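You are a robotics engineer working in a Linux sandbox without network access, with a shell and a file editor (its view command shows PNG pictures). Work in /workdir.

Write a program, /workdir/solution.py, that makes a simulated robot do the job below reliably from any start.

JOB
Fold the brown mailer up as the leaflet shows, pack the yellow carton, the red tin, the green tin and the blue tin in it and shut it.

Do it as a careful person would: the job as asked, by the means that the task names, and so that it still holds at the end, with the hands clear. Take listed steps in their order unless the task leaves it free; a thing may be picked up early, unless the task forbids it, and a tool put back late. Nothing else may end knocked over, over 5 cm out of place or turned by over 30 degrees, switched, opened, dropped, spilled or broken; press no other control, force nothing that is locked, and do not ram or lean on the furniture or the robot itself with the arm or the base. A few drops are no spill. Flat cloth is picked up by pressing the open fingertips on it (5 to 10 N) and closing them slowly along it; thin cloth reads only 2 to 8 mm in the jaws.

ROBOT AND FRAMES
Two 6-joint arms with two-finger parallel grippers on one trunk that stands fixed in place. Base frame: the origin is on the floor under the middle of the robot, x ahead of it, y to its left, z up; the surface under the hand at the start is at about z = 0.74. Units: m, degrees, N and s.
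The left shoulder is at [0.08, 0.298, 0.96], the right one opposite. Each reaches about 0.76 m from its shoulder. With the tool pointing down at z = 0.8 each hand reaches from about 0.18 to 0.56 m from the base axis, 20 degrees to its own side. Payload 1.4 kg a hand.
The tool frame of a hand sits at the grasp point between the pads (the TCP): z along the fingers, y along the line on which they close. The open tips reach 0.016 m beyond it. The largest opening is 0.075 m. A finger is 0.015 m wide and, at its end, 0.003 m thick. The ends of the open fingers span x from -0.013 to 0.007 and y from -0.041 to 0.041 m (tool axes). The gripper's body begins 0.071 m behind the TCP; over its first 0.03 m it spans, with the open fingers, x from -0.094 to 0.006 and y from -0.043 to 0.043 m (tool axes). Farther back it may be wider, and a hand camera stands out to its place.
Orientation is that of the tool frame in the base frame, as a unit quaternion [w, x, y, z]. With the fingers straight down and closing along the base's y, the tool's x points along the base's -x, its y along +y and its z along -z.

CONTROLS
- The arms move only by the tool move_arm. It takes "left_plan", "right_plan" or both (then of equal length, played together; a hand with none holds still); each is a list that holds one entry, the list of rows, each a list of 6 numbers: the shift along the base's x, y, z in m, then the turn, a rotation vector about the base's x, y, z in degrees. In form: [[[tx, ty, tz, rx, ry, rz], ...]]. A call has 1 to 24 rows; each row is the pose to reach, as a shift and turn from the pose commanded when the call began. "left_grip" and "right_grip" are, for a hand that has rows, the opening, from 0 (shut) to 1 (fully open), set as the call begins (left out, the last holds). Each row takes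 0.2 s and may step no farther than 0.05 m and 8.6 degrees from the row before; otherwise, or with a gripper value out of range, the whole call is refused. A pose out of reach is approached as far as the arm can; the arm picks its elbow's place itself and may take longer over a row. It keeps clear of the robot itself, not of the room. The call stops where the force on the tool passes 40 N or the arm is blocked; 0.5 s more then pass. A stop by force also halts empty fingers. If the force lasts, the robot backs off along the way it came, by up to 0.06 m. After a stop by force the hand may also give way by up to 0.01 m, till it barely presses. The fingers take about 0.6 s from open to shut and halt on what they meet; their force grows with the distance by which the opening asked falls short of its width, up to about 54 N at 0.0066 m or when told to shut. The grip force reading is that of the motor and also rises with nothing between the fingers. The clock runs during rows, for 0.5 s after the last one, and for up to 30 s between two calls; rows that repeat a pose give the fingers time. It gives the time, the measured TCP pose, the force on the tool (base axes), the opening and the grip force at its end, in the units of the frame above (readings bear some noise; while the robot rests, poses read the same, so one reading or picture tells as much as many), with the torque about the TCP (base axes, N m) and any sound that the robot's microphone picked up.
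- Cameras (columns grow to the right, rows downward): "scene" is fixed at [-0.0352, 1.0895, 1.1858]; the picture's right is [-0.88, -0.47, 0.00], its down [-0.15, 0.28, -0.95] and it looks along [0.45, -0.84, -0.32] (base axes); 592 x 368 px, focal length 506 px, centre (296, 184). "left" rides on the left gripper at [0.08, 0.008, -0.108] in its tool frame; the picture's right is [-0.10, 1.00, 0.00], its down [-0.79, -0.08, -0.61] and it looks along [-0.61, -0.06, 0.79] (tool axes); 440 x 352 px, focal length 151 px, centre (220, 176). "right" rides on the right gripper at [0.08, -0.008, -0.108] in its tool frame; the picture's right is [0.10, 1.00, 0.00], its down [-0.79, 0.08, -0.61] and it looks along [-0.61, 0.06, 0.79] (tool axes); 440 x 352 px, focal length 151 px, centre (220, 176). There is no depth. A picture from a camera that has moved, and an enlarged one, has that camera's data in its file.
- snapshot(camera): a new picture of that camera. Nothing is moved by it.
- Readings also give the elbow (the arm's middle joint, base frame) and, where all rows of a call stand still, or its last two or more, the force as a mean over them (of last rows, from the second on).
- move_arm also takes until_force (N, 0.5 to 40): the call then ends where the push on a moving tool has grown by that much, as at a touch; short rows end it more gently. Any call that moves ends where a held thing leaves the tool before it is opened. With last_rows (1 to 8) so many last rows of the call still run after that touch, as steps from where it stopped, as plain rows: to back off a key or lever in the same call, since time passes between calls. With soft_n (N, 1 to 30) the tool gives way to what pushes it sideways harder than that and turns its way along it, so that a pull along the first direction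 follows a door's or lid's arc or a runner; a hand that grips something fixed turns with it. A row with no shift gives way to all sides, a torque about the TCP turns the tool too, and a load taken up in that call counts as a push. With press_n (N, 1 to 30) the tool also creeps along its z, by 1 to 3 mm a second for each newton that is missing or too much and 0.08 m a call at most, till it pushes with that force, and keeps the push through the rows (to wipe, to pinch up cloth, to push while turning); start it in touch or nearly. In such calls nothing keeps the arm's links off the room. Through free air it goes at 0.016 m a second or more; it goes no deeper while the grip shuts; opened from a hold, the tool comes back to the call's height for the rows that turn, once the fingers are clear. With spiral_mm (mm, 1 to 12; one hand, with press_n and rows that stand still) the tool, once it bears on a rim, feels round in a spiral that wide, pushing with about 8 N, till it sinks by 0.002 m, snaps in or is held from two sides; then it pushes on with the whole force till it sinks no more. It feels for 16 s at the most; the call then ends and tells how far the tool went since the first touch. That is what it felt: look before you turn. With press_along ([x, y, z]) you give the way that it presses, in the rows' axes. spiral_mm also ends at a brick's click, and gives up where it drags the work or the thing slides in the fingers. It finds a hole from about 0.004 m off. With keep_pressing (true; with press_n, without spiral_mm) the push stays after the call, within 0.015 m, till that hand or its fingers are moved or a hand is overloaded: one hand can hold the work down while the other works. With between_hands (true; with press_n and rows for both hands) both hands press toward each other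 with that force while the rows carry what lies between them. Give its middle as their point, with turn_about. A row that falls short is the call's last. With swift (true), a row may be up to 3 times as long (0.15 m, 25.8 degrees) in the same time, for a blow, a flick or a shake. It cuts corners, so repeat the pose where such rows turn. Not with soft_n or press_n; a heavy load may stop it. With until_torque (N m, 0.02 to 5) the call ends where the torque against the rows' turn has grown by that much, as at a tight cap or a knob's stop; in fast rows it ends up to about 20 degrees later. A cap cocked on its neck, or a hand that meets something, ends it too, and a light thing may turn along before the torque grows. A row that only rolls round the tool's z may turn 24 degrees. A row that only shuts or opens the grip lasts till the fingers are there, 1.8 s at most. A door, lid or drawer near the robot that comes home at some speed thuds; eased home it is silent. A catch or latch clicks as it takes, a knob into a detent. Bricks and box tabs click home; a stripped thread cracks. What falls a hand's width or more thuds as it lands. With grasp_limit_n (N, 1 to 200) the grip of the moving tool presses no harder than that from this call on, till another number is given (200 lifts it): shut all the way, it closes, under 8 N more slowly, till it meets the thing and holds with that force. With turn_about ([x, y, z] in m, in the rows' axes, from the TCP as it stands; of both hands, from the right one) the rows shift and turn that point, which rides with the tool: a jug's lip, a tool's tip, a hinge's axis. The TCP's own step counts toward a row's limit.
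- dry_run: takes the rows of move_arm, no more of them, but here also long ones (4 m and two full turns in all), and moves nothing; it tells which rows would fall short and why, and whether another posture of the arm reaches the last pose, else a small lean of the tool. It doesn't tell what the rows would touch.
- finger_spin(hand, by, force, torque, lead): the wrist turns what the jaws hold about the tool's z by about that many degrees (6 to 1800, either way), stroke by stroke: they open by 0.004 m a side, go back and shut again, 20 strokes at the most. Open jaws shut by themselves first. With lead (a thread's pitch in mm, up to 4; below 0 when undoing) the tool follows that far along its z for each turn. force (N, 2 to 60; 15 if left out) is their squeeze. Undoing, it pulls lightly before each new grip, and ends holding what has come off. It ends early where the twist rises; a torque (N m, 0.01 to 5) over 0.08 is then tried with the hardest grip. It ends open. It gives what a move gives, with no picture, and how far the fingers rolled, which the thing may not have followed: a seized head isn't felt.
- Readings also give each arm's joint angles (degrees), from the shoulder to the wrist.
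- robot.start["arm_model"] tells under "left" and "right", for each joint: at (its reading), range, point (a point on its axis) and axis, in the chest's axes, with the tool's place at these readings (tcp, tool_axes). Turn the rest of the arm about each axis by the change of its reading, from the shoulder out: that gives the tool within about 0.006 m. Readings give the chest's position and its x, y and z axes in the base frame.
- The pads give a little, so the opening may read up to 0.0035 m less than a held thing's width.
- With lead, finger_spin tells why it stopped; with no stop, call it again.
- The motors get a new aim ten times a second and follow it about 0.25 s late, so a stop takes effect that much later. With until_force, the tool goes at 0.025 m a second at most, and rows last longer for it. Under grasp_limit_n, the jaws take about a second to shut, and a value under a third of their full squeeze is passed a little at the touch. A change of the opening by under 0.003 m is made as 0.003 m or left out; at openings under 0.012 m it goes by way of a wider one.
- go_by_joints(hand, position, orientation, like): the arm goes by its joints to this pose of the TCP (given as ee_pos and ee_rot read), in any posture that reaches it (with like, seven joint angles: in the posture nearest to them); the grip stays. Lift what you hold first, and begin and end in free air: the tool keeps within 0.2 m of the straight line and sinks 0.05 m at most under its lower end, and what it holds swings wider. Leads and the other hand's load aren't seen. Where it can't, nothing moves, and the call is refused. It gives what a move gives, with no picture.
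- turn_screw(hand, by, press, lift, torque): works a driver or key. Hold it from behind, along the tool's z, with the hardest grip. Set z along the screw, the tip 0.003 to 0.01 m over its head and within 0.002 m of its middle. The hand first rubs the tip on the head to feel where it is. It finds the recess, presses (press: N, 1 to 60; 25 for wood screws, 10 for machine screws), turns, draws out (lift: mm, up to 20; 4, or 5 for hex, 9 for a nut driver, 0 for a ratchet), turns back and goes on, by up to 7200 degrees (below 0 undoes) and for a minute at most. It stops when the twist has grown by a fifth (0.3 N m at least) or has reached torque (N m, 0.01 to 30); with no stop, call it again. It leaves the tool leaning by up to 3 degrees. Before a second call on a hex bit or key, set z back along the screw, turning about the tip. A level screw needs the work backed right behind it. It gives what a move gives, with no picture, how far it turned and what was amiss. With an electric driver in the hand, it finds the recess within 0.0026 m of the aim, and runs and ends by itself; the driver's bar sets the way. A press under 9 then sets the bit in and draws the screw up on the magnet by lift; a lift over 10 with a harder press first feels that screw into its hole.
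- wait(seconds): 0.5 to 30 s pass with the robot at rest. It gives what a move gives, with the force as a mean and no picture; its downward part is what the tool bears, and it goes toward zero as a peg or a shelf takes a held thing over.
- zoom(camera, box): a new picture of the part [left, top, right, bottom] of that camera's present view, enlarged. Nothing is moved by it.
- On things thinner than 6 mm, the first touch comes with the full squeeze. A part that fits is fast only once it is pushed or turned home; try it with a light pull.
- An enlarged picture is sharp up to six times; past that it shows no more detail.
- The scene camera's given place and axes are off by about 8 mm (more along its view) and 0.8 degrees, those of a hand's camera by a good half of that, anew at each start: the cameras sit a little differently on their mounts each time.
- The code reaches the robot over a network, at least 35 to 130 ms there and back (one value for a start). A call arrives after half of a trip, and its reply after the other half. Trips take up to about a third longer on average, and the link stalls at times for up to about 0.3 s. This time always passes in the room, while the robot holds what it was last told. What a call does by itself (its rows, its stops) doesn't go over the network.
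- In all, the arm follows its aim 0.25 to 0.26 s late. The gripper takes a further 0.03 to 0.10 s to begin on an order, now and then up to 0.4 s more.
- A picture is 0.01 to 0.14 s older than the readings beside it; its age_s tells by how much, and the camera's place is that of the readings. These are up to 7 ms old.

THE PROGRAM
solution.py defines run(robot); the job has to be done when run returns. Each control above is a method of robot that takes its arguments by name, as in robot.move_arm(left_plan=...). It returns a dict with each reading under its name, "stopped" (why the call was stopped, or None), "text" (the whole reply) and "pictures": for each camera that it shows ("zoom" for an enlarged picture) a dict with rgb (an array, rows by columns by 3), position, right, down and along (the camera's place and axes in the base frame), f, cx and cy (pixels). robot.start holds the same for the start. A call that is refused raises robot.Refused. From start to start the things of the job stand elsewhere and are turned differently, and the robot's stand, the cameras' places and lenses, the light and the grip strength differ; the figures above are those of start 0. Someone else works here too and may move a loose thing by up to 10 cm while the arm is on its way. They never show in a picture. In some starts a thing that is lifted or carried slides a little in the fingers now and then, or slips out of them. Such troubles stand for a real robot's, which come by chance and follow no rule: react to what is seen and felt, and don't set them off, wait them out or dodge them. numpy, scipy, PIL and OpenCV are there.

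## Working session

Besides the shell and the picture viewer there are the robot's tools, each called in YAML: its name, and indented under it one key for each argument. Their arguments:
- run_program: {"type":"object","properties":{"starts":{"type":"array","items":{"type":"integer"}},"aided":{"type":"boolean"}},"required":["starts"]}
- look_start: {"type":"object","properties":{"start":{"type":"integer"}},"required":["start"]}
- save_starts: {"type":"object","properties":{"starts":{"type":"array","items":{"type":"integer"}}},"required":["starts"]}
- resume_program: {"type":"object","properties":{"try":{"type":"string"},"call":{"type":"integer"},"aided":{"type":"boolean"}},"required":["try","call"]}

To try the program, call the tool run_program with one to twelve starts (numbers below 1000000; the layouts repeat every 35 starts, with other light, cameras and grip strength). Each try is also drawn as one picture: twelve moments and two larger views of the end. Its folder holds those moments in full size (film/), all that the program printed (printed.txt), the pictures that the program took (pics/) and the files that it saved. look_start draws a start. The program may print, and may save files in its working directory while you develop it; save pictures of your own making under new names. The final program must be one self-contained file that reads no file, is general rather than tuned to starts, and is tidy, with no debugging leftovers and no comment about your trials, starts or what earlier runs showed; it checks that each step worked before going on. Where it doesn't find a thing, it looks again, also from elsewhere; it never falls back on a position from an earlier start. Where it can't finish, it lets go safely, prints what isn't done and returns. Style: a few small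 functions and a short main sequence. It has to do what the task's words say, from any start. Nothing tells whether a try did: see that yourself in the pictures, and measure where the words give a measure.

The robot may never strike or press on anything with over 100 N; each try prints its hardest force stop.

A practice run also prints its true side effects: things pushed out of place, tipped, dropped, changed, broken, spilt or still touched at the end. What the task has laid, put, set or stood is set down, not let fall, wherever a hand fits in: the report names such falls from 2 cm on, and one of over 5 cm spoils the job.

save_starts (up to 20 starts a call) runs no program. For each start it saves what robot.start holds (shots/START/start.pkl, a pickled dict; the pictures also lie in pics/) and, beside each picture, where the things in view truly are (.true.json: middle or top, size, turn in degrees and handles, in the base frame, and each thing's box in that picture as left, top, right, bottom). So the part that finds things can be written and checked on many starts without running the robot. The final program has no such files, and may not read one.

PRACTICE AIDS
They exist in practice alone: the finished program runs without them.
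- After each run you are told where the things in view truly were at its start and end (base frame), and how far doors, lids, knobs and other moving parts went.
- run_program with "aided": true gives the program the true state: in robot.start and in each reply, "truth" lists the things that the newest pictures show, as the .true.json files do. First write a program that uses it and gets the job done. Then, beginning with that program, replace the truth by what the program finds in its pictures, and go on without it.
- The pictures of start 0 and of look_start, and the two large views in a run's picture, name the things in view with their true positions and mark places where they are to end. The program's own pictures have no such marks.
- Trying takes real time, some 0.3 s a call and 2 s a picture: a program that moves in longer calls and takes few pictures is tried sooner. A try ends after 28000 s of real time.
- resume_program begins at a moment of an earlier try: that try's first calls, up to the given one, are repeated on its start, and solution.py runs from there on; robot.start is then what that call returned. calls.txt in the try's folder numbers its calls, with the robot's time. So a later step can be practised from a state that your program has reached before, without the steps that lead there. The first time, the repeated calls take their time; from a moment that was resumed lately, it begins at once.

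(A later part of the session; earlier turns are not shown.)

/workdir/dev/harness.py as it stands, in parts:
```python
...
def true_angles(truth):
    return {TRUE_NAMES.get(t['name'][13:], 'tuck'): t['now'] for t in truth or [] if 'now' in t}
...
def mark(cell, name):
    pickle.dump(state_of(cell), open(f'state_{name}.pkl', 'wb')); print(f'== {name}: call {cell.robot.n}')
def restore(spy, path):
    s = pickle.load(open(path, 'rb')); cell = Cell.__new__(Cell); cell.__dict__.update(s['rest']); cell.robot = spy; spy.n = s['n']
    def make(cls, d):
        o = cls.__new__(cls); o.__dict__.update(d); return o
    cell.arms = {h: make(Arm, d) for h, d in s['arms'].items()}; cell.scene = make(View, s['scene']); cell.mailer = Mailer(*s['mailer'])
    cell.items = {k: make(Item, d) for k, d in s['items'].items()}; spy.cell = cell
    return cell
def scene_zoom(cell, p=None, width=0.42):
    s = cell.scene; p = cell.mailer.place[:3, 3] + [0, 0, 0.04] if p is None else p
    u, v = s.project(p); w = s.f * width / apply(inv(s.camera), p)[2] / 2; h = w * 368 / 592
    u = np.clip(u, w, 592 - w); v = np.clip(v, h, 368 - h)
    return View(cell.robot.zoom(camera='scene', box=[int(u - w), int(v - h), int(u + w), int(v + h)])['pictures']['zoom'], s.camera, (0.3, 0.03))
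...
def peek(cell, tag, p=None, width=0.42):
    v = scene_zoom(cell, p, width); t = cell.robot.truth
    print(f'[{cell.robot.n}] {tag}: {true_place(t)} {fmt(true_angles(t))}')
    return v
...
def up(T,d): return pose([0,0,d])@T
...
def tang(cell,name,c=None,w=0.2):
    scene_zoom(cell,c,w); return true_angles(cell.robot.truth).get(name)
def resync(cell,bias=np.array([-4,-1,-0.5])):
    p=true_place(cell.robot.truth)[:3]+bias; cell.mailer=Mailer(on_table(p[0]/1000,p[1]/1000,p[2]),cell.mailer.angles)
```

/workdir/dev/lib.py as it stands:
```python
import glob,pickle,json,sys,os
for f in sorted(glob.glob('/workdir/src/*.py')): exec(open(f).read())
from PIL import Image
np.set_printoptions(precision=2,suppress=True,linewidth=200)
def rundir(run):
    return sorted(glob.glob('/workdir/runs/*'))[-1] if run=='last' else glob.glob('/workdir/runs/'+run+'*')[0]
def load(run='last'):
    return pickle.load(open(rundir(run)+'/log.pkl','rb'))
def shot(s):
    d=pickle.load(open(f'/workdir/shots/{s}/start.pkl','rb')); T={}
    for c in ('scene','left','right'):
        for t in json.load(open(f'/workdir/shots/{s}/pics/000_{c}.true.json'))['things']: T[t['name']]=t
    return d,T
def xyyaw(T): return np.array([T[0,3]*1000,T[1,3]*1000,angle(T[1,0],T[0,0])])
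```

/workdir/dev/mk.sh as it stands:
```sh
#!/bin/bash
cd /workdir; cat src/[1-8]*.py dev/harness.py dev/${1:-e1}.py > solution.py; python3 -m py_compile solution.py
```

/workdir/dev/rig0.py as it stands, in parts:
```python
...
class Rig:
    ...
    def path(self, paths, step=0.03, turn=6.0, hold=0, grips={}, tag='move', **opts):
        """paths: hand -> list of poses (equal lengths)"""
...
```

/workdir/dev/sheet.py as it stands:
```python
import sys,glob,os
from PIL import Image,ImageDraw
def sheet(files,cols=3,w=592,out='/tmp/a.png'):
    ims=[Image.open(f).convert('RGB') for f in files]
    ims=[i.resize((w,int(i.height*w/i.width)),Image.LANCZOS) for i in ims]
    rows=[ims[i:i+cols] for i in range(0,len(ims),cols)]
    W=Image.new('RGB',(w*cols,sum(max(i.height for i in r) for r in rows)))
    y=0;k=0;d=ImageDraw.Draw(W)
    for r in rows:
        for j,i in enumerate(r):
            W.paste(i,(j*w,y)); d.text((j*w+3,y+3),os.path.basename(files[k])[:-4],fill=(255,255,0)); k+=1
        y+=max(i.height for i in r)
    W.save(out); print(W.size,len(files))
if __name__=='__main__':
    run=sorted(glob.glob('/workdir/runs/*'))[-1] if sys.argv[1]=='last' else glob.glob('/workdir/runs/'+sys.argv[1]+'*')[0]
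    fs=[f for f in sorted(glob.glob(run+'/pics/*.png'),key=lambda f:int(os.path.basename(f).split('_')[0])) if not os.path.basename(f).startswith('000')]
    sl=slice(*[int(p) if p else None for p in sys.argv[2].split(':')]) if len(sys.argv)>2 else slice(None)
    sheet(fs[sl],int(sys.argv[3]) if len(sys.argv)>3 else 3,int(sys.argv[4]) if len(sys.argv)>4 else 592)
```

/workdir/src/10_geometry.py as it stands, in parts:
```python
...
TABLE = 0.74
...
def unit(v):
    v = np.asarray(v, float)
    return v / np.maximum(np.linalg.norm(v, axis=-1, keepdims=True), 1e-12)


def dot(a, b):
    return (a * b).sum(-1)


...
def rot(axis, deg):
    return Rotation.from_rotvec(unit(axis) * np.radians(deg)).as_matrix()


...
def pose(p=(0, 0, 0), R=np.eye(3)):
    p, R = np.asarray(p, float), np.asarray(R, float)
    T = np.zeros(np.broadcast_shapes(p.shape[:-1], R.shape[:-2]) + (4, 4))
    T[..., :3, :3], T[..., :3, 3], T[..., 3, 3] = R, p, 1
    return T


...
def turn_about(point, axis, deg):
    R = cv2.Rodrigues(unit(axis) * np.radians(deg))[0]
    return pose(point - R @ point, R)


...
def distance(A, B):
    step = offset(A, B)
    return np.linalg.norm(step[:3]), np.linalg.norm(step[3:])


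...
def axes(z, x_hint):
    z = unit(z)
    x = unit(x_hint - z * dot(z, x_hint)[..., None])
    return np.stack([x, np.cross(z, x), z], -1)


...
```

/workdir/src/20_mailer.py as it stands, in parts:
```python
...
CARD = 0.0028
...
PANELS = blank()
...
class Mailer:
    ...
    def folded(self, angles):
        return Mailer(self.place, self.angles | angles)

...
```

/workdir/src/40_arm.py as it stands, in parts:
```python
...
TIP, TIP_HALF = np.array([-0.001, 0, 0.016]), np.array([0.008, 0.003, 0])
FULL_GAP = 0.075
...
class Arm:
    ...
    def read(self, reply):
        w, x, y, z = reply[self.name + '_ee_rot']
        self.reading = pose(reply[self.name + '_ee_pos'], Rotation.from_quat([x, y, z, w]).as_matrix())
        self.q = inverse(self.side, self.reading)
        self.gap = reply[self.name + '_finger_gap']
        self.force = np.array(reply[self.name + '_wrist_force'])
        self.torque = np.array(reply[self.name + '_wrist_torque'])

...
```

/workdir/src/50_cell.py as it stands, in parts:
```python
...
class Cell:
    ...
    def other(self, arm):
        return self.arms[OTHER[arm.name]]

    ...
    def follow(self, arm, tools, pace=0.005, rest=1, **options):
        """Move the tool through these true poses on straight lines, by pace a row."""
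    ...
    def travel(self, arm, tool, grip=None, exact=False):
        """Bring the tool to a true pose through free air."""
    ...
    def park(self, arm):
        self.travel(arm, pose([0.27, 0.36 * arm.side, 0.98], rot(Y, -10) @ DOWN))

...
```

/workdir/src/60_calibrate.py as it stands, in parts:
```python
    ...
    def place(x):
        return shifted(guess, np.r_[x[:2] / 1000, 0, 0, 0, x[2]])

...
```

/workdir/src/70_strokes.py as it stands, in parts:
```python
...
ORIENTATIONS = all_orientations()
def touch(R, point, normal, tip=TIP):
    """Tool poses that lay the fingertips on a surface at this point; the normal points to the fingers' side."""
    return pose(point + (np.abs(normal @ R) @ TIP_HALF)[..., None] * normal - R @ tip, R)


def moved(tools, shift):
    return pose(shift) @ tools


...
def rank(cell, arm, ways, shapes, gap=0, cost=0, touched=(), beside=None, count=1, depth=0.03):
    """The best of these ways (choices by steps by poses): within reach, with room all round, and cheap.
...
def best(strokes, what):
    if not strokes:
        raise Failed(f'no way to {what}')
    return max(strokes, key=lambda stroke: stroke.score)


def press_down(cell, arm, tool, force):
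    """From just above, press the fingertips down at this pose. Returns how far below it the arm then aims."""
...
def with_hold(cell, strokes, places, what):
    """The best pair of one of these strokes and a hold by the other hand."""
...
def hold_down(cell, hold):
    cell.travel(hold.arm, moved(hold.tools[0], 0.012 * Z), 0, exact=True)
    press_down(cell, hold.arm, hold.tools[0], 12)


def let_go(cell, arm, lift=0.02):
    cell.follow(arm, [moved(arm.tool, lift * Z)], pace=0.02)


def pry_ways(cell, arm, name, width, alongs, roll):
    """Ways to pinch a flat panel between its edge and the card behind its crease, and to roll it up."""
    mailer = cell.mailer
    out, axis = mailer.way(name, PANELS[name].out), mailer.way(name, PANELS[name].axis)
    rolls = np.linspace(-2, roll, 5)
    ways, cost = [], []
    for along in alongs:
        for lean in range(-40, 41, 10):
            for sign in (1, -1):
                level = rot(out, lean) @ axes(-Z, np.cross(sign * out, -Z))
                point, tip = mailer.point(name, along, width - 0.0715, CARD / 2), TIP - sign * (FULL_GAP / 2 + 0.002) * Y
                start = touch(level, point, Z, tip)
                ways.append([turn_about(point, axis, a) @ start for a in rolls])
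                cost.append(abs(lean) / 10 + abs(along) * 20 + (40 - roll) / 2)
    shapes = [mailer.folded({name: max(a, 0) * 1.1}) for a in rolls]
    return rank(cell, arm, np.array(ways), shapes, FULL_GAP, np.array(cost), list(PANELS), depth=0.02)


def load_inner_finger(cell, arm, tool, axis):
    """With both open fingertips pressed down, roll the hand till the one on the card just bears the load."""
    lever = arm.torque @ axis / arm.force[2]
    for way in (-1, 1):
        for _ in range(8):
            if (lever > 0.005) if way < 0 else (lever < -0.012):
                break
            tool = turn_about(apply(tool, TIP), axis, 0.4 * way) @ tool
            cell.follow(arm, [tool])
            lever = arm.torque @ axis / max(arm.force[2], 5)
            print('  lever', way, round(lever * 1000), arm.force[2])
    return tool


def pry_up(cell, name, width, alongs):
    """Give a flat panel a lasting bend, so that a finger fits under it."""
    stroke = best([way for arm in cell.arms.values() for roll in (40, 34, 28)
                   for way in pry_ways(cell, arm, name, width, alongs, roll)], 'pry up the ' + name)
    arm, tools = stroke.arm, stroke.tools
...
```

resume_program:
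  try: "012_start14"
  call: 59
  aided: true

```text
start 14: the program ran to its end; ended at 201 s after 63 calls; force stops 0; side effects: none; picture: runs/021_start14/film.png
truly, at the start (base frame, m): brown mailer middle [0.372, 0.043, 0.741], turned -92.0 degrees; yellow carton middle [0.529, -0.175, 0.751], turned -54.0 degrees; brown mailer inside top [0.376, 0.043, 0.743], turned -92.0 degrees; red tin middle [0.313, 0.359, 0.75], turned 120.0 degrees; green tin middle [0.526, 0.245, 0.75], turned -123.0 degrees; blue tin middle [0.27, -0.25, 0.75], turned -76.0 degrees; brown mailer right front ear middle [0.272, -0.082, 0.741], turned to -0.0 degrees (shut 90.0, open 0.0); brown mailer right outer wall middle [0.367, -0.093, 0.741], turned to 0.0 degrees (shut 90.0, open 0.0); brown mailer front wall middle [0.276, 0.047, 0.741], turned to 0.0 degrees (shut 90.0, open 0.0); brown mailer right wall top middle [0.365, -0.129, 0.741], turned to 0.0 degrees (shut 90.0, open 0.0); brown mailer right inner wall middle [0.364, -0.164, 0.741], turned to 0.0 degrees (shut 90.0, open 0.0); brown mailer left front ear middle [0.282, 0.175, 0.741], turned to -0.0 degrees (shut 90.0, open 0.0); brown mailer left outer wall middle [0.378, 0.179, 0.741], turned to 0.0 degrees (shut 90.0, open 0.0); brown mailer left wall top middle [0.379, 0.215, 0.741], turned to 0.0 degrees (shut 90.0, open 0.0); brown mailer right back ear middle [0.462, -0.089, 0.741], turned to 0.0 degrees (shut 90.0, open 0.0); brown mailer left inner wall middle [0.381, 0.25, 0.741], turned to 0.0 degrees (shut 90.0, open 0.0)
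truly, at the end (base frame, m): brown mailer middle [0.391, 0.022, 0.742], turned -92.0 degrees; yellow carton middle [0.529, -0.175, 0.751], turned -54.0 degrees; brown mailer inside top [0.395, 0.022, 0.743], turned -92.0 degrees; red tin middle [0.313, 0.359, 0.75], turned 120.0 degrees; green tin middle [0.526, 0.245, 0.75], turned -123.0 degrees; blue tin middle [0.27, -0.25, 0.75], turned -76.0 degrees; brown mailer left inner wall middle [0.398, 0.229, 0.745], turned to 7.2 degrees (shut 90.0, open 0.0); brown mailer left wall top middle [0.396, 0.194, 0.742], turned to -0.5 degrees (shut 90.0, open 0.0); brown mailer left outer wall middle [0.395, 0.158, 0.742], turned to 0.0 degrees (shut 90.0, open 0.0); brown mailer left front ear middle [0.3, 0.154, 0.742], turned to 0.0 degrees (shut 90.0, open 0.0); brown mailer left back ear middle [0.49, 0.147, 0.742], turned to 0.0 degrees (shut 90.0, open 0.0); brown mailer left lid wing middle [0.587, 0.132, 0.742], turned to 0.0 degrees (shut 90.0, open 0.0); brown mailer front wall middle [0.294, 0.025, 0.742], turned to 0.0 degrees (shut 90.0, open 0.0); brown mailer back wall middle [0.487, 0.019, 0.742], turned to -0.0 degrees (shut 90.0, open 0.0); brown mailer lid middle [0.582, 0.015, 0.742], turned to 0.0 degrees (shut 90.0, open 0.0); brown mailer right inner wall middle [0.383, -0.185, 0.745], turned to 7.0 degrees (shut 90.0, open 0.0)
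truly, parts that move: brown mailer right front ear turns from 90 (shut) to 0 (open) degrees: -0 at the start, -0 to 0.1 on the way, 0.1 at the end; brown mailer right outer wall turns from 90 (shut) to 0 (open) degrees: 0 at the start, -0.1 to 0 on the way, 0 at the end; brown mailer front wall turns from 90 (shut) to 0 (open) degrees: 0 at the start, 0 to 7.5 on the way, 0 at the end; brown mailer right wall top turns from 90 (shut) to 0 (open) degrees: 0 at the start, -0.1 to 11.2 on the way, -0.1 at the end; brown mailer right inner wall turns from 90 (shut) to 0 (open) degrees: 0 at the start, -0.3 to 23.3 on the way, 7 at the end; brown mailer left front ear turns from 90 (shut) to 0 (open) degrees: -0 at the start, -0 to -0 on the way, 0 at the end; brown mailer left outer wall turns from 90 (shut) to 0 (open) degrees: 0 at the start, -0.1 to 0.1 on the way, 0 at the end; brown mailer left wall top turns from 90 (shut) to 0 (open) degrees: 0 at the start, -1 to 10.1 on the way, -0.5 at the end
front [63.2 56.1 48.7 40.6 31.7 21.8 14.2]
out 66.7,-0.1 (-0.0) in -4.2,2.0 F [-3.3 -5.6 18.4] lev -6 gap 70.9 g 8
6 -> 7.5 out 64.8,8.7 (7.6) in -5.5,2.3 F [-5.1 -4.6 14.1] lev -44 gap 70.6 g 6 None
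12 -> 0.1 out 51.5,13.0 (14.2) in 2.2,3.4 F [ 2.9  2.1 11. ] lev -26 gap 50.2 g 0 None
back 0.0
rest -0.0
right inner [49.4 44.8 39.8 34.1 27.9]
out 66.1,-2.6 (-2.3) in -2.4,-0.6 F [ 4.3 -1.4 18.8] lev -11 gap 68.6 g 10
6 -> 3.8 out 65.3,5.7 (5.0) in -2.6,-0.3 F [-0.4 -4.4 17.1] lev -39 gap 68.2 g 10 None
12 -> 7.5 out 64.1,13.9 (12.2) in -2.5,0.2 F [-0.2 -2.2 17.5] lev -35 gap 68.0 g 8 None
18 -> 10.6 out 62.5,21.5 (18.9) in -1.9,0.7 F [-0.5 -1.4 16.1] lev -40 gap 67.7 g 6 None
24 -> 16.4 out 59.6,28.4 (25.5) in 0.7,1.8 F [ 4.9  2.9 13.6] lev -40 gap 64.6 g 8 None
30 -> 23.3 out 56.7,35.8 (32.3) in 1.4,3.0 F [-2.1 -0.5 11.9] lev -36 gap 64.3 g 6 None
back 17.2
rest 7.0
left inner [48.9 51.2 53.9 57.1 53.4]
out 65.8,-1.1 (-1.0) in -2.7,0.9 F [-6.4  2.2 24.8] lev -5 gap 68.6 g 12
6 -> 4.1 out 64.7,8.1 (7.2) in -3.4,1.6 F [-1.   2.2 20.7] lev -35 gap 68.4 g 10 None
12 -> 7.9 out 63.2,15.7 (14.0) in -3.5,1.7 F [-5.   2.4 19.4] lev -37 gap 68.2 g 9 None
18 -> 12.7 out 62.0,23.0 (20.4) in -0.2,2.4 F [-3.8 -0.2 16.7] lev -36 gap 65.5 g 11 None
24 -> 19.0 out 59.3,29.4 (26.4) in -0.1,2.6 F [-4.5  0.3 13.9] lev -36 gap 65.2 g 10 None
30 -> 24.9 out 55.3,36.4 (33.4) in -0.7,3.4 F [-4.1  0.6 11.2] lev -37 gap 65.0 g 8 None
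back 19.3
rest 7.2
```

```bash
cd /workdir && python3 - <<'EOF'
p='src/70_strokes.py'; s=open(p).read()
i=s.index('def pry_ways')
s=s[:i]+'''def pry_ways(cell, arm, name, width, alongs, roll):
    """Ways to pinch a flat panel between its edge and the card behind its crease, and to roll it up."""
    mailer = cell.mailer
    out, axis = mailer.way(name, PANELS[name].out), mailer.way(name, PANELS[name].axis)
    rolls = np.linspace(-1.5, roll, 5)
    ways, cost = [], []
    for along in alongs:
        for lean in range(-40, 41, 5):
            for sign in (1, -1):
                level = rot(out, lean) @ axes(-Z, np.cross(sign * out, -Z))
                point = mailer.point(name, along, width - 0.069, CARD / 2)
                start = touch(level, point, Z, TIP - sign * 0.0355 * Y)
                ways.append([turn_about(point, axis, a) @ start for a in rolls])
                cost.append(abs(lean) / 4 + abs(along) * 20 + (40 - roll) / 2)
    shapes = [mailer.folded({name: max(a, 0) * 1.1}) for a in rolls]
    return rank(cell, arm, np.array(ways), shapes, FULL_GAP, np.array(cost), list(PANELS), depth=0.02)


def pry_up(cell, name, width, alongs):
    """Give a flat panel a lasting bend, so that a finger fits under it."""
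    stroke = best([way for arm in cell.arms.values() for roll in (38, 33, 28, 24)
                   for way in pry_ways(cell, arm, name, width, alongs, roll)], 'pry up the ' + name)
    arm, tools = stroke.arm, stroke.tools
    print('pry', name, arm.name, stroke.score, distance(tools[0], tools[-1])[1], tools[0][:3, 2])
    cell.park(cell.other(arm))
    cell.travel(arm, moved(tools[0], 0.012 * Z), FULL_GAP, exact=True)
    tools = moved(tools, -press_down(cell, arm, tools[0], 25) * Z)
    cell.follow(arm, tools[:1], grip=0.05, rest=4, grasp_limit_n=14)
    print(arm.force, arm.gap)
    for tool in tools[1:]:
        why = cell.follow(arm, [tool], pace=0.006)
        print(arm.force, arm.gap, why, tang(cell, name))
    cell.follow(arm, [tools[2]], pace=0.006)
    cell.follow(arm, [tools[2]], grip=FULL_GAP, rest=2, grasp_limit_n=200)
    cell.follow(arm, [arm.tool @ pose(-0.04 * Z)], pace=0.01)
'''
open(p,'w').write(s)
EOF
cat > dev/e2.py <<'EOF'
def arc_ways(cell, arm, name, hinge, a0, a1, r, alongs, keep):
    M=cell.mailer; shapes=[M.folded({hinge:a}) for a in np.linspace(a0,a1,9)]
    R=ORIENTATIONS[keep]; ways=[]
    for along in alongs:
        steps=[touch(R,s.point(name,along,r,-CARD/2),s.way(name,-Z)) for s in shapes]
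        low=touch(R,M.point(name,along,r)*[1,1,0]+[0,0,TABLE+0.001],Z)
        steps=[moved(low,0.018*M.way(name,PANELS[name].out)*[1,1,0]),low]+steps[1:]
        ways.append(np.stack(steps,1))
    ways=np.concatenate(ways)
    return rank(cell,arm,ways,[M]+shapes,0,0,[name],count=4)
def sync(cell,p=None):
    scene_zoom(cell,p); cell.mailer=cell.mailer.folded(true_angles(cell.robot.truth)); resync(cell)
def experiment(spy):
    cell = restore(spy,'/workdir/runs/012_start14/state_held.pkl')
    L,Rr=cell.arms['left'],cell.arms['right']
    cell.follow(L,[up(L.tool,0.05)],pace=0.02)
    pry_up(cell,'front',0.0646,[-0.06,-0.03,0.03,0.06])
    peek(cell,'pried'); sync(cell)
    mark(cell,'pried')
    for a1 in (60,90,105,120):
        a0=max(cell.mailer.angles['front']-10,0)
        keep=(ORIENTATIONS[:,:,2]@cell.mailer.place[:3,0]>0.35)&(ORIENTATIONS[:,2,2]<-0.5)
        t=time.time()
        strokes=[s for arm in cell.arms.values() for s in arc_ways(cell,arm,'front','front',a0,a1,0.054,[-0.05,0.05],keep)]
        print(len(strokes))
        s,h=with_hold(cell,strokes,[(u,v) for u in (0,0.03) for v in (-0.07,-0.035,0,0.035,0.07)],'x')
        print(time.time()-t,s.arm.name,s.score,h.score,s.tools[0][:3,:3].T[1:].ravel(),h.tools[0][:3,2])
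        if a1>60: s.tools=s.tools[[2]+list(range(2,10))]; s.tools[0]=moved(s.tools[0],-0.015*cell.mailer.way('front',Z))
        cell.park(s.arm); hold_down(cell,h)
        cell.travel(s.arm,moved(s.tools[0],0.006*Z),0,exact=True); f0=s.arm.force
        why=cell.follow(s.arm,s.tools,pace=0.006,rest=2); print(why,f0,s.arm.force)
        peek(cell,f'pushed {a1}')
        n=min(7,max(2,int(45/((a1-a0)/8))))
        cell.follow(s.arm,s.tools[::-1][1:n+1],pace=0.008); peek(cell,'back'); sync(cell)
        let_go(cell,h.arm); cell.park(s.arm); peek(cell,'free'); sync(cell)
        mark(cell,f'f{a1}')
EOF
dev/mk.sh e2
```

```text
(no output)
```

resume_program:
  try: "012_start14"
  call: 59
  aided: true

```text
start 14: the program ran to its end; ended at 284 s after 104 calls; force stops 1, the hardest at 46 N; side effects: none; picture: runs/022_start14/film.png
truly, at the start (base frame, m): brown mailer middle [0.372, 0.043, 0.741], turned -92.0 degrees; yellow carton middle [0.529, -0.175, 0.751], turned -54.0 degrees; brown mailer inside top [0.376, 0.043, 0.743], turned -92.0 degrees; red tin middle [0.313, 0.359, 0.75], turned 120.0 degrees; green tin middle [0.526, 0.245, 0.75], turned -123.0 degrees; blue tin middle [0.27, -0.25, 0.75], turned -76.0 degrees; brown mailer right front ear middle [0.272, -0.082, 0.741], turned to -0.0 degrees (shut 90.0, open 0.0); brown mailer right outer wall middle [0.367, -0.093, 0.741], turned to 0.0 degrees (shut 90.0, open 0.0); brown mailer front wall middle [0.276, 0.047, 0.741], turned to 0.0 degrees (shut 90.0, open 0.0); brown mailer right wall top middle [0.365, -0.129, 0.741], turned to 0.0 degrees (shut 90.0, open 0.0); brown mailer right inner wall middle [0.364, -0.164, 0.741], turned to 0.0 degrees (shut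 90.0, open 0.0); brown mailer left front ear middle [0.282, 0.175, 0.741], turned to -0.0 degrees (shut 90.0, open 0.0); brown mailer left outer wall middle [0.378, 0.179, 0.741], turned to 0.0 degrees (shut 90.0, open 0.0); brown mailer left wall top middle [0.379, 0.215, 0.741], turned to 0.0 degrees (shut 90.0, open 0.0); brown mailer right back ear middle [0.462, -0.089, 0.741], turned to 0.0 degrees (shut 90.0, open 0.0); brown mailer left inner wall middle [0.381, 0.25, 0.741], turned to 0.0 degrees (shut 90.0, open 0.0)
truly, at the end (base frame, m): brown mailer middle [0.409, 0.026, 0.741], turned -92.0 degrees; yellow carton middle [0.529, -0.175, 0.751], turned -54.0 degrees; brown mailer inside top [0.413, 0.026, 0.743], turned -92.0 degrees; red tin middle [0.313, 0.359, 0.75], turned 120.0 degrees; green tin middle [0.526, 0.245, 0.75], turned -123.0 degrees; blue tin middle [0.27, -0.25, 0.75], turned -76.0 degrees; brown mailer back wall middle [0.506, 0.022, 0.742], turned to 0.0 degrees (shut 90.0, open 0.0); brown mailer right outer wall middle [0.404, -0.11, 0.742], turned to 0.1 degrees (shut 90.0, open 0.0); brown mailer right back ear middle [0.5, -0.106, 0.742], turned to 0.0 degrees (shut 90.0, open 0.0); brown mailer right wall top middle [0.403, -0.146, 0.742], turned to -0.0 degrees (shut 90.0, open 0.0); brown mailer front wall middle [0.313, 0.029, 0.745], turned to 6.8 degrees (shut 90.0, open 0.0); brown mailer right front ear middle [0.31, -0.099, 0.745], turned to 0.1 degrees (shut 90.0, open 0.0); brown mailer lid middle [0.601, 0.019, 0.742], turned to -0.0 degrees (shut 90.0, open 0.0); brown mailer right inner wall middle [0.402, -0.181, 0.742], turned to -0.0 degrees (shut 90.0, open 0.0); brown mailer right lid wing middle [0.597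, -0.097, 0.742], turned to 0.0 degrees (shut 90.0, open 0.0); brown mailer left back ear middle [0.509, 0.151, 0.742], turned to 0.0 degrees (shut 90.0, open 0.0)
truly, parts that move: brown mailer right front ear turns from 90 (shut) to 0 (open) degrees: -0 at the start, -0 to 0.1 on the way, 0.1 at the end; brown mailer right outer wall turns from 90 (shut) to 0 (open) degrees: 0 at the start, 0 to 0.1 on the way, 0.1 at the end; brown mailer front wall turns from 90 (shut) to 0 (open) degrees: 0 at the start, 0 to 40.8 on the way, 6.8 at the end; brown mailer right wall top turns from 90 (shut) to 0 (open) degrees: 0 at the start, 0 to 0 on the way, -0 at the end; brown mailer right inner wall turns from 90 (shut) to 0 (open) degrees: 0 at the start, 0 to 0 on the way, -0 at the end; brown mailer left front ear turns from 90 (shut) to 0 (open) degrees: -0 at the start, -0 to 0.1 on the way, 0.1 at the end; brown mailer left outer wall turns from 90 (shut) to 0 (open) degrees: 0 at the start, 0 to 0.1 on the way, 0 at the end; brown mailer left wall top turns from 90 (shut) to 0 (open) degrees: 0 at the start, 0 to 0 on the way, -0 at the end
pry front right 6.660079596446638 39.5 [ 0.   0.2 -1. ]
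[-5.2 -2.8 25.2] 0.0706
[-5.7 -1.4 18.2] 0.0702 None 10.5
[ 1.5  3.3 16.6] 0.0617 None 20.7
[-3.2 -1.8 10.6] 0.0605 None 30.6
[-3.3 -1.4  9.1] 0.0599 None 40.8
[81] pried: [393.  16.  -2. 742.   0.] front=14
== pried: call 82
1
2.490845203399658 left 2.371615099345952 12.0 [ 0.9  0.2  0.3  0.3 -0.2 -0.9] [ 0.   0.6 -0.8]
None [ 0.8 -1.9 -1.2] [-0.5 -0.7 -3.1]
[92] pushed 60: [402.  19.  -4. 741.   0.] front=17
[94] back: [402.  19.  -4. 741.   0.] front=8
[98] free: [402.  20.  -4. 742.   0.] front=12
== f60: call 99
6
2.201862335205078 left 12.0 12.0 [ 0.9  0.2  0.3  0.3 -0.2 -0.9] [ 0.2  0.5 -0.8]
None [-6.2 -0.8 20.2] [-3.1  1.6  0.1]
[114] pushed 90: [408.  25.  -3. 741.   0.] front=7
[116] back: [408.  25.  -3. 741.   0.] front=7
[120] free: [408.  25.  -3. 741.   0.] front=7
== f90: call 121
8
2.114131212234497 left 12.0 12.0 [ 0.9  0.2  0.3  0.3 -0.2 -0.9] [ 0.2  0.5 -0.8]
stopped in row 3 (left hand): the force on the tool passed its limit at 46 N (the readings are from after the stop); the commanded pose is now the measured one [-9.1  5.8 30.2] [-3.6  0.7 13.1]
[133] pushed 105: [412.  27.  -3. 742.   0.] 
[135] back: [412.  27.  -3. 741.   0.] front=7
[139] free: [412.  27.  -3. 741.   0.] front=7
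== f105: call 140
8
1.8499364852905273 left 12.0 12.0 [ 0.9  0.2  0.3  0.3 -0.2 -0.9] [-0.2  0.7 -0.7]
None [ 1.2  6.2 19.4] [-3.4  3.9 -0.1]
[156] pushed 120: [409.  26.  -2. 741.   0.] front=7
[158] back: [409.  26.  -2. 741.   0.] front=7
[162] free: [409.  26.  -2. 741.   0.] front=7
== f120: call 163
```

```bash
cd /workdir && cat > dev/e2.py <<'EOF'
def lift_pose(R, shape, name, along, width, s=0.013):
    """Closed fingers against a panel: its edge on the finger's side s above the tip, or the tip on its face."""
    n=shape.way(name,-Z); out=shape.way(name,PANELS[name].out)
    edge=shape.point(name,along,width,-CARD/2)
    z=R[:,:,2]
    side=unit(np.cross(z,shape.way(name,PANELS[name].axis))); side*=np.sign(dot(side,n+out*(z@n>0)[:,None]))[:,None]
    half=np.abs(np.einsum('ni,nij->nj',side,R))@np.array([0.009,0.0045,0])
    A=pose(edge+side*(half-0.002)[:,None]+z*s-R@TIP,R)
    B=touch(R,shape.point(name,along,width-s,-CARD/2),n)
    return np.where((z@n>0.15)[:,None,None],A,B)
def arc_ways(cell, arm, name, hinge, a0, a1, width, alongs, keep):
    M=cell.mailer; shapes=[M.folded({hinge:a}) for a in np.linspace(a0,a1,9)]
    R=ORIENTATIONS[keep]; ways=[]
    for along in alongs:
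        steps=[lift_pose(R,s,name,along,width) for s in shapes]
        back=unit(M.way(name,PANELS[name].out-Z)*[1,1,0]) if a0<90 else M.way(name,-Z)
        steps=[moved(steps[0],0.009*back)]+steps
        ways.append(np.stack(steps,1))
    ways=np.concatenate(ways)
    return rank(cell,arm,ways,[M]+shapes,0,0,[name],count=4)
def sync(cell,p=None):
    scene_zoom(cell,p); cell.mailer=cell.mailer.folded(true_angles(cell.robot.truth)); resync(cell)
def experiment(spy):
    cell = restore(spy,'/workdir/runs/022_start14/state_pried.pkl')
    L,Rr=cell.arms['left'],cell.arms['right']
    for a1 in (60,90,120,150,175):
        a0=cell.mailer.angles['front']
        u=cell.mailer.place[:3,0]
        keep=(ORIENTATIONS[:,:,2]@u>0.25)&(ORIENTATIONS[:,2,2]<-0.5)&(np.abs(ORIENTATIONS[:,:,0]@u)<0.35)
        t=time.time()
        strokes=[s for arm in cell.arms.values() for s in arc_ways(cell,arm,'front','front',a0,a1,0.0646,[-0.07,-0.04,0.04,0.07],keep)]
        s,h=with_hold(cell,strokes,[(u,v) for u in (0,0.04) for v in (-0.07,-0.035,0,0.035,0.07)],'x')
        print(time.time()-t,s.arm.name,s.score,h.score,s.tools[0][:3,:3].T[1:].ravel(),h.tools[0][:3,2])
        cell.park(s.arm); hold_down(cell,h)
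        cell.travel(s.arm,s.tools[0],0,exact=True); f0=s.arm.force
        why=cell.follow(s.arm,s.tools[1:],pace=0.006,rest=2); print(why,f0,s.arm.force)
        peek(cell,f'pushed {a1}')
        cell.follow(s.arm,s.tools[::-1][1:],pace=0.008); peek(cell,'back'); sync(cell)
        let_go(cell,h.arm); cell.park(s.arm); peek(cell,'free'); sync(cell)
        mark(cell,f'f{a1}')
EOF
dev/mk.sh e2
```

```text
(no output)
```

resume_program:
  try: "022_start14"
  call: 82
  aided: true

```text
start 14: the program ran to its end; ended at 196 s after 21 calls; force stops 0; side effects: none; picture: runs/023_start14/film.png
truly, at the start (base frame, m): brown mailer middle [0.372, 0.043, 0.741], turned -92.0 degrees; yellow carton middle [0.529, -0.175, 0.751], turned -54.0 degrees; brown mailer inside top [0.376, 0.043, 0.743], turned -92.0 degrees; red tin middle [0.313, 0.359, 0.75], turned 120.0 degrees; green tin middle [0.526, 0.245, 0.75], turned -123.0 degrees; blue tin middle [0.27, -0.25, 0.75], turned -76.0 degrees; brown mailer right front ear middle [0.272, -0.082, 0.741], turned to -0.0 degrees (shut 90.0, open 0.0); brown mailer right outer wall middle [0.367, -0.093, 0.741], turned to 0.0 degrees (shut 90.0, open 0.0); brown mailer front wall middle [0.276, 0.047, 0.741], turned to 0.0 degrees (shut 90.0, open 0.0); brown mailer right wall top middle [0.365, -0.129, 0.741], turned to 0.0 degrees (shut 90.0, open 0.0); brown mailer right inner wall middle [0.364, -0.164, 0.741], turned to 0.0 degrees (shut 90.0, open 0.0); brown mailer left front ear middle [0.282, 0.175, 0.741], turned to -0.0 degrees (shut 90.0, open 0.0); brown mailer left outer wall middle [0.378, 0.179, 0.741], turned to 0.0 degrees (shut 90.0, open 0.0); brown mailer left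 wall top middle [0.379, 0.215, 0.741], turned to 0.0 degrees (shut 90.0, open 0.0); brown mailer right back ear middle [0.462, -0.089, 0.741], turned to 0.0 degrees (shut 90.0, open 0.0); brown mailer left inner wall middle [0.381, 0.25, 0.741], turned to 0.0 degrees (shut 90.0, open 0.0)
truly, at the end (base frame, m): brown mailer middle [0.393, 0.016, 0.741], turned -91.0 degrees; yellow carton middle [0.529, -0.175, 0.751], turned -54.0 degrees; brown mailer inside top [0.397, 0.016, 0.743], turned -91.0 degrees; red tin middle [0.313, 0.359, 0.75], turned 120.0 degrees; green tin middle [0.526, 0.245, 0.75], turned -123.0 degrees; blue tin middle [0.27, -0.25, 0.75], turned -76.0 degrees; brown mailer back wall middle [0.49, 0.014, 0.741], turned to 0.0 degrees (shut 90.0, open 0.0); brown mailer front wall middle [0.298, 0.018, 0.747], turned to 9.8 degrees (shut 90.0, open 0.0); brown mailer left outer wall middle [0.397, 0.152, 0.742], turned to 0.0 degrees (shut 90.0, open 0.0); brown mailer left back ear middle [0.492, 0.142, 0.742], turned to 0.0 degrees (shut 90.0, open 0.0); brown mailer left front ear middle [0.302, 0.147, 0.747], turned to 0.0 degrees (shut 90.0, open 0.0); brown mailer left wall top middle [0.397, 0.188, 0.742], turned to -0.0 degrees (shut 90.0, open 0.0); brown mailer right outer wall middle [0.39, -0.12, 0.742], turned to 0.0 degrees (shut 90.0, open 0.0); brown mailer right back ear middle [0.485, -0.115, 0.742], turned to 0.0 degrees (shut 90.0, open 0.0); brown mailer left inner wall middle [0.398, 0.223, 0.742], turned to -0.0 degrees (shut 90.0, open 0.0); brown mailer right front ear middle [0.296, -0.11, 0.747], turned to 0.0 degrees (shut 90.0, open 0.0)
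truly, parts that move: brown mailer right front ear turns from 90 (shut) to 0 (open) degrees: -0 at the start, -0 to -0 on the way, 0 at the end; brown mailer right outer wall turns from 90 (shut) to 0 (open) degrees: 0 at the start, 0 to 0.1 on the way, 0 at the end; brown mailer front wall turns from 90 (shut) to 0 (open) degrees: 0 at the start, 0 to 40.8 on the way, 9.8 at the end; brown mailer right wall top turns from 90 (shut) to 0 (open) degrees: 0 at the start, 0 to 0 on the way, -0 at the end; brown mailer right inner wall turns from 90 (shut) to 0 (open) degrees: 0 at the start, 0 to 0 on the way, -0 at the end; brown mailer left front ear turns from 90 (shut) to 0 (open) degrees: -0 at the start, -0 to -0 on the way, 0 at the end; brown mailer left outer wall turns from 90 (shut) to 0 (open) degrees: 0 at the start, 0 to 0 on the way, 0 at the end; brown mailer left wall top turns from 90 (shut) to 0 (open) degrees: 0 at the start, 0 to 0 on the way, -0 at the end
2.197895050048828 left 3.3072134041199472 12.0 [ 0.9  0.3 -0.   0.2 -0.7 -0.7] [-0.3  0.3 -0.9]
None [-0.7  2.4  9.4] [-1.  -1.3 -1.7]
[94] pushed 60: [393.  16.  -2. 741.   0.] front=14
[96] back: [393.  16.  -2. 741.   0.] front=10
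on the way: left hand out of reach, approached as far as the arm can: row 5 (row 5: the arm would meet the robot's body; short by 0.017 m and 5.0 degrees)
[102] free: [393.  16.  -1. 741.   0.] front=10
== f60: call 103
Traceback (most recent call last):
  File "solution.py", line 967, in run
    experiment(spy)
    ~~~~~~~~~~^^^^^
  File "solution.py", line 1026, in experiment
    s,h=with_hold(cell,strokes,[(u,v) for u in (0,0.04) for v in (-0.07,-0.035,0,0.035,0.07)],'x')
        ~~~~~~~~~^^^^^^^^^^^^^^^^^^^^^^^^^^^^^^^^^^^^^^^^^^^^^^^^^^^^^^^^^^^^^^^^^^^^^^^^^^^^^^^^^
  File "solution.py", line 860, in with_hold
    raise Failed(f'no way to {what}')
<run_path>.Failed: no way to x
```

```bash
cd /workdir && cat > dev/e2.py <<'EOF'
def lift_pose(R, shape, name, along, width, s, preload=0.002):
    """The pad of the rear open finger behind a panel: the edge on the pad s from the tip, or the tip on the face."""
    n=shape.way(name,-Z); out=shape.way(name,PANELS[name].out); axis=shape.way(name,PANELS[name].axis)
    edge=shape.point(name,along,width,-CARD/2)
    z=R[:,:,2]; down=unit(z-axis*(z@axis)[:,None])
    inward=np.cross(axis,down)*-1
    w=-np.sign(dot(R[:,:,1],inward))
    tip=np.einsum('nij,nj->ni',R,TIP+w[:,None]*Y*FULL_GAP/2)
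    way=np.where((down@n>0)[:,None],down,-out)
    return pose(edge+way*s+inward*preload*(down@n>0.3)[:,None]-tip,R)
def arc_ways(cell, arm, name, hinge, a0, a1, width, alongs, keep):
    M=cell.mailer; shapes=[M.folded({hinge:a}) for a in np.linspace(a0,a1,11)]
    R=ORIENTATIONS[keep]; ways=[]
    s=np.clip(M.point(name,0,width,-CARD/2)[2]-TABLE-0.004,0.004,0.014)
    for along in alongs:
        steps=[lift_pose(R,sh,name,along,width,s) for sh in shapes]
        back=unit(M.way(name,PANELS[name].out-Z)*[1,1,0]) if a0<90 else M.way(name,-Z)
        steps=[moved(steps[0],0.009*back)]+steps
        ways.append(np.stack(steps,1))
    ways=np.concatenate(ways)
    return rank(cell,arm,ways,[M]+shapes,FULL_GAP,np.tile(np.abs(R[:,:,2]@M.way(name,PANELS[name].axis))*8,len(alongs)),[name],count=4)
def sync(cell,p=None):
    scene_zoom(cell,p); cell.mailer=cell.mailer.folded(true_angles(cell.robot.truth)); resync(cell)
def experiment(spy):
    cell = restore(spy,'/workdir/runs/022_start14/state_pried.pkl')
    L,Rr=cell.arms['left'],cell.arms['right']
    for a1 in (60,90,120,150,172):
        a0=cell.mailer.angles['front']
        u=cell.mailer.place[:3,0]
        keep=(ORIENTATIONS[:,:,2]@u>0.1)&(ORIENTATIONS[:,2,2]<-0.7)&(np.abs(ORIENTATIONS[:,:,0]@u)<0.25)
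        t=time.time()
        strokes=[s for arm in cell.arms.values() for s in arc_ways(cell,arm,'front','front',a0,a1,0.0646,[-0.07,-0.04,0.04,0.07],keep)]
        print(len(strokes))
        s,h=with_hold(cell,strokes,[(u,v) for u in (0,0.04) for v in (-0.08,-0.04,0,0.04,0.08)],'x')
        print(time.time()-t,s.arm.name,s.score,h.score,s.tools[0][:3,:3].T[1:].ravel(),h.tools[0][:3,2])
        cell.park(s.arm); hold_down(cell,h)
        cell.travel(s.arm,s.tools[0],FULL_GAP,exact=True); f0=s.arm.force
        why=cell.follow(s.arm,s.tools[1:],pace=0.006,rest=2); print(why,f0,s.arm.force)
        peek(cell,f'pushed {a1}')
        cell.follow(s.arm,list(s.tools[::-1][1:-1:2])+[s.tools[0]],pace=0.008); peek(cell,'back'); sync(cell)
        let_go(cell,h.arm); let_go(cell,s.arm,0.06); cell.park(s.arm); peek(cell,'free'); sync(cell)
        mark(cell,f'f{a1}')
EOF
dev/mk.sh e2
```

```text
(no output)
```

resume_program:
  try: "022_start14"
  call: 82
  aided: true

```text
start 14: the program ran to its end; ended at 344 s after 103 calls; force stops 0; side effects: none; picture: runs/024_start14/film.png
truly, at the start (base frame, m): brown mailer middle [0.372, 0.043, 0.741], turned -92.0 degrees; yellow carton middle [0.529, -0.175, 0.751], turned -54.0 degrees; brown mailer inside top [0.376, 0.043, 0.743], turned -92.0 degrees; red tin middle [0.313, 0.359, 0.75], turned 120.0 degrees; green tin middle [0.526, 0.245, 0.75], turned -123.0 degrees; blue tin middle [0.27, -0.25, 0.75], turned -76.0 degrees; brown mailer right front ear middle [0.272, -0.082, 0.741], turned to -0.0 degrees (shut 90.0, open 0.0); brown mailer right outer wall middle [0.367, -0.093, 0.741], turned to 0.0 degrees (shut 90.0, open 0.0); brown mailer front wall middle [0.276, 0.047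, 0.741], turned to 0.0 degrees (shut 90.0, open 0.0); brown mailer right wall top middle [0.365, -0.129, 0.741], turned to 0.0 degrees (shut 90.0, open 0.0); brown mailer right inner wall middle [0.364, -0.164, 0.741], turned to 0.0 degrees (shut 90.0, open 0.0); brown mailer left front ear middle [0.282, 0.175, 0.741], turned to -0.0 degrees (shut 90.0, open 0.0); brown mailer left outer wall middle [0.378, 0.179, 0.741], turned to 0.0 degrees (shut 90.0, open 0.0); brown mailer left wall top middle [0.379, 0.215, 0.741], turned to 0.0 degrees (shut 90.0, open 0.0); brown mailer right back ear middle [0.462, -0.089, 0.741], turned to 0.0 degrees (shut 90.0, open 0.0); brown mailer left inner wall middle [0.381, 0.25, 0.741], turned to 0.0 degrees (shut 90.0, open 0.0)
truly, at the end (base frame, m): brown mailer middle [0.467, 0.018, 0.741], turned -101.0 degrees; yellow carton middle [0.554, -0.198, 0.751], turned -65.0 degrees; brown mailer inside top [0.471, 0.017, 0.743], turned -101.0 degrees; red tin middle [0.313, 0.359, 0.75], turned 120.0 degrees; green tin middle [0.591, 0.235, 0.75], turned -132.0 degrees; blue tin middle [0.27, -0.25, 0.75], turned -76.0 degrees; brown mailer right outer wall middle [0.441, -0.115, 0.742], turned to 0.0 degrees (shut 90.0, open 0.0); brown mailer right back ear middle [0.536, -0.126, 0.742], turned to 0.6 degrees (shut 90.0, open 0.0); brown mailer right wall top middle [0.435, -0.151, 0.742], turned to -0.0 degrees (shut 90.0, open 0.0); brown mailer back wall middle [0.562, 0.0, 0.741], turned to -0.0 degrees (shut 90.0, open 0.0); brown mailer right inner wall middle [0.428, -0.185, 0.742], turned to -0.0 degrees (shut 90.0, open 0.0); brown mailer right front ear middle [0.352, -0.091, 0.754], turned to 0.0 degrees (shut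 90.0, open 0.0); brown mailer front wall middle [0.375, 0.036, 0.754], turned to 23.3 degrees (shut 90.0, open 0.0); brown mailer right lid wing middle [0.634, -0.132, 0.742], turned to 0.1 degrees (shut 90.0, open 0.0); brown mailer lid middle [0.655, -0.017, 0.741], turned to 0.0 degrees (shut 90.0, open 0.0); brown mailer left back ear middle [0.584, 0.127, 0.742], turned to 0.0 degrees (shut 90.0, open 0.0)
truly, parts that move: brown mailer right front ear turns from 90 (shut) to 0 (open) degrees: -0 at the start, -0 to -0 on the way, 0 at the end; brown mailer right outer wall turns from 90 (shut) to 0 (open) degrees: 0 at the start, 0 to 0.5 on the way, 0 at the end; brown mailer front wall turns from 90 (shut) to 0 (open) degrees: 0 at the start, 0 to 62.2 on the way, 23.3 at the end; brown mailer right wall top turns from 90 (shut) to 0 (open) degrees: 0 at the start, 0 to 0 on the way, -0 at the end; brown mailer right inner wall turns from 90 (shut) to 0 (open) degrees: 0 at the start, 0 to 0 on the way, -0 at the end; brown mailer left front ear turns from 90 (shut) to 0 (open) degrees: -0 at the start, -0 to -0 on the way, -0 at the end; brown mailer left outer wall turns from 90 (shut) to 0 (open) degrees: 0 at the start, 0 to 0.2 on the way, 0.1 at the end; brown mailer left wall top turns from 90 (shut) to 0 (open) degrees: 0 at the start, 0 to 0 on the way, -0 at the end
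8
2.4517834186553955 left 11.927448155363505 12.0 [ 1.  -0.2  0.2  0.2  0.  -1. ] [-0.2  0.7 -0.7]
None [-0.1  1.1 -0.2] [-5.7  4.4 -1.7]
[93] pushed 60: [398.  20.  -4. 746.   4.] front=38 back=4
[95] back: [397.  20.  -4. 741.   0.] front=17
[100] free: [397.  20.  -4. 741.   0.] front=17
== f60: call 101
8
2.442411184310913 left 11.86949949397753 12.0 [ 1.   0.2  0.2  0.2  0.  -1. ] [ 0.2  0.4 -0.9]
None [-1.8  1.3  1.8] [-2.9  2.2  0.7]
[112] pushed 90: [405.  23.  -7. 741.   0.] front=18
[114] back: [405.  23.  -7. 741.   0.] front=13
[119] free: [405.  23.  -7. 741.   0.] front=13
== f90: call 120
8
2.4196112155914307 left 11.782896629436202 11.72908056628306 [ 1.  -0.2  0.2  0.2  0.  -1. ] [-0.2  0.7 -0.7]
None [-2.   2.9  0.9] [-7.3  5.9  0.9]
[131] pushed 120: [447.  18. -10. 742.   0.] front=61
[133] back: [447.  18. -10. 741.   0.] front=26
[138] free: [447.  18. -10. 741.   0.] front=26
== f120: call 139
8
2.3857975006103516 right 11.696888830142917 12.0 [-1.   0.2 -0.2  0.2  0.  -1. ] [ 0.2 -0.4 -0.9]
None [ 3.   3.  -2.6] [-5.  -3.5  0.6]
[155] pushed 150: [455.  12.  -6. 741.   0.] front=31
[157] back: [455.  12.  -6. 741.   0.] front=23
[162] free: [455.  12.  -6. 741.   0.] front=23
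== f150: call 163
8
2.2785098552703857 left 6.436493703180766 12.0 [ 1.  -0.2  0.2  0.2  0.  -1. ] [ 0.2  0.5 -0.8]
None [-3.4  3.4  0.5] [-2.4  1.7  1.8]
[177] pushed 172: [467.  18. -11. 741.   0.] front=31
[179] back: [467.  18. -11. 741.   0.] front=23
[184] free: [467.  18. -11. 741.   0.] front=23
== f172: call 185
```

```bash
cd /workdir && python3 - <<'EOF'
import sys; sys.path.insert(0,'dev')
exec(open('dev/lib.py').read())
L=load('024')
for e in L[:14]+L[38:52]:
    r=e['r']
    if e['name']=='move_arm': print(e['n'],list(e['kw'])[0],len(list(e['kw'].values())[0][0]),'R',np.array(r['right_ee_pos'])*1000,r['right_wrist_force'],'L',np.array(r['left_ee_pos'])*1000,r['left_wrist_force'])
EOF
ls runs/024_start14/pics | tail -50 | grep png | tr '\n' ' '; python3 dev/sheet.py last -25::5 3 592
```

```text
83 left_plan 2 R [307.8 -43.6 806.6] [0.1, 0.6, -1.9] L [273.2 359.3 979.8] [1.2, 0.5, -1.6]
84 right_plan 8 R [432.8 -73.5 771.1] [-5.5, -1.4, 1.0] L [273.2 359.3 979.9] [0.6, 0.2, -0.9]
85 right_plan 2 R [432.8 -72.2 769.6] [-5.0, -0.7, 0.7] L [273.2 359.3 979.9] [-0.2, -0.6, -0.6]
86 right_plan 4 R [431.4 -70.3 756.8] [-3.2, -0.8, 4.0] L [273.2 359.3 979.9] [-0.8, 0.4, 0.0]
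87 right_plan 2 R [430.7 -67.6 756.1] [-5.8, -0.2, 6.9] L [273.2 359.3 979.9] [0.3, -0.8, 0.1]
88 right_plan 2 R [430.2 -67.1 755.8] [0.5, -0.4, 6.7] L [273.2 359.3 979.9] [0.9, 0.2, -0.1]
89 right_plan 2 R [430.3 -67.1 755.2] [-4.5, -2.7, 7.6] L [273.2 359.4 979.9] [1.3, 0.6, -0.2]
90 left_plan 20 R [430.3 -66.9 755.2] [-3.7, -2.5, 8.4] L [290.2 -26.4 767.8] [-1.6, 5.1, 2.5]
91 left_plan 2 R [430.3 -66.9 755.2] [-3.0, -2.3, 8.8] L [290.4 -26.2 768.2] [-0.1, 1.1, -0.2]
92 left_plan 14 R [431.4 -65.2 757.2] [-0.6, -2.8, 7.8] L [317.  -18.7 808.3] [-5.7, 4.4, -1.7]
94 left_plan 12 R [430.9 -65.3 755.5] [-1.1, -1.1, 6.8] L [290.  -26.2 769.2] [0.7, 0.1, 0.6]
121 left_plan 2 R [392.1 -58.1 779.2] [0.8, 1.0, -2.1] L [273.1 361.5 978.9] [0.9, 0.1, -1.7]
122 right_plan 18 R [436.2 -68.  766.9] [-6.1, 0.1, 1.1] L [273.2 361.5 979.1] [0.8, 0.7, -1.4]
123 right_plan 4 R [434.5 -67.9 754.4] [-3.8, -0.7, 4.0] L [273.3 361.5 979.1] [1.6, 0.7, -1.0]
124 right_plan 2 R [434.2 -66.4 753.8] [-6.6, -0.5, 5.1] L [273.3 361.5 979.2] [1.5, 0.1, -0.3]
125 right_plan 2 R [433.9 -65.8 753.3] [-6.0, -1.2, 6.6] L [273.3 361.5 979.2] [0.4, -0.5, -0.5]
126 right_plan 2 R [433.2 -64.7 752.9] [-6.8, -3.5, 7.2] L [273.3 361.5 979.2] [1.0, 0.1, -0.2]
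127 left_plan 20 R [433.3 -64.5 752.9] [-5.6, -1.2, 6.0] L [298.6  -7.6 770.9] [-2.4, 3.5, 1.7]
128 left_plan 2 R [433.3 -64.5 752.9] [-4.3, -1.9, 5.5] L [299.5  -7.4 768.4] [-2.0, 2.9, 0.9]
129 left_plan 24 R [437.7 -62.1 754. ] [0.3, -0.3, 5.7] L [364.7  -7.4 814.3] [-7.0, 6.3, 0.8]
130 left_plan 5 R [437.4 -62.9 753. ] [0.5, -1.1, 4.4] L [380.8 -10.8 809.2] [-7.3, 5.9, 0.9]
132 left_plan 19 R [437.3 -62.9 752.9] [1.1, 0.2, 5.3] L [301.8  -7.8 767.9] [1.1, -0.1, 1.3]
121_zoom.png 123_zoom.png 124_zoom.png 129_zoom.png 130_zoom.png 143_zoom.png 145_zoom.png 146_zoom.png 151_zoom.png 152_zoom.png 165_zoom.png 167_zoom.png 168_zoom.png 173_zoom.png 174_zoom.png 192_zoom.png 194_zoom.png 195_zoom.png 199_zoom.png 200_zoom.png 216_zoom.png 218_zoom.png 219_zoom.png 224_zoom.png 225_zoom.png (1776, 736) 5
```

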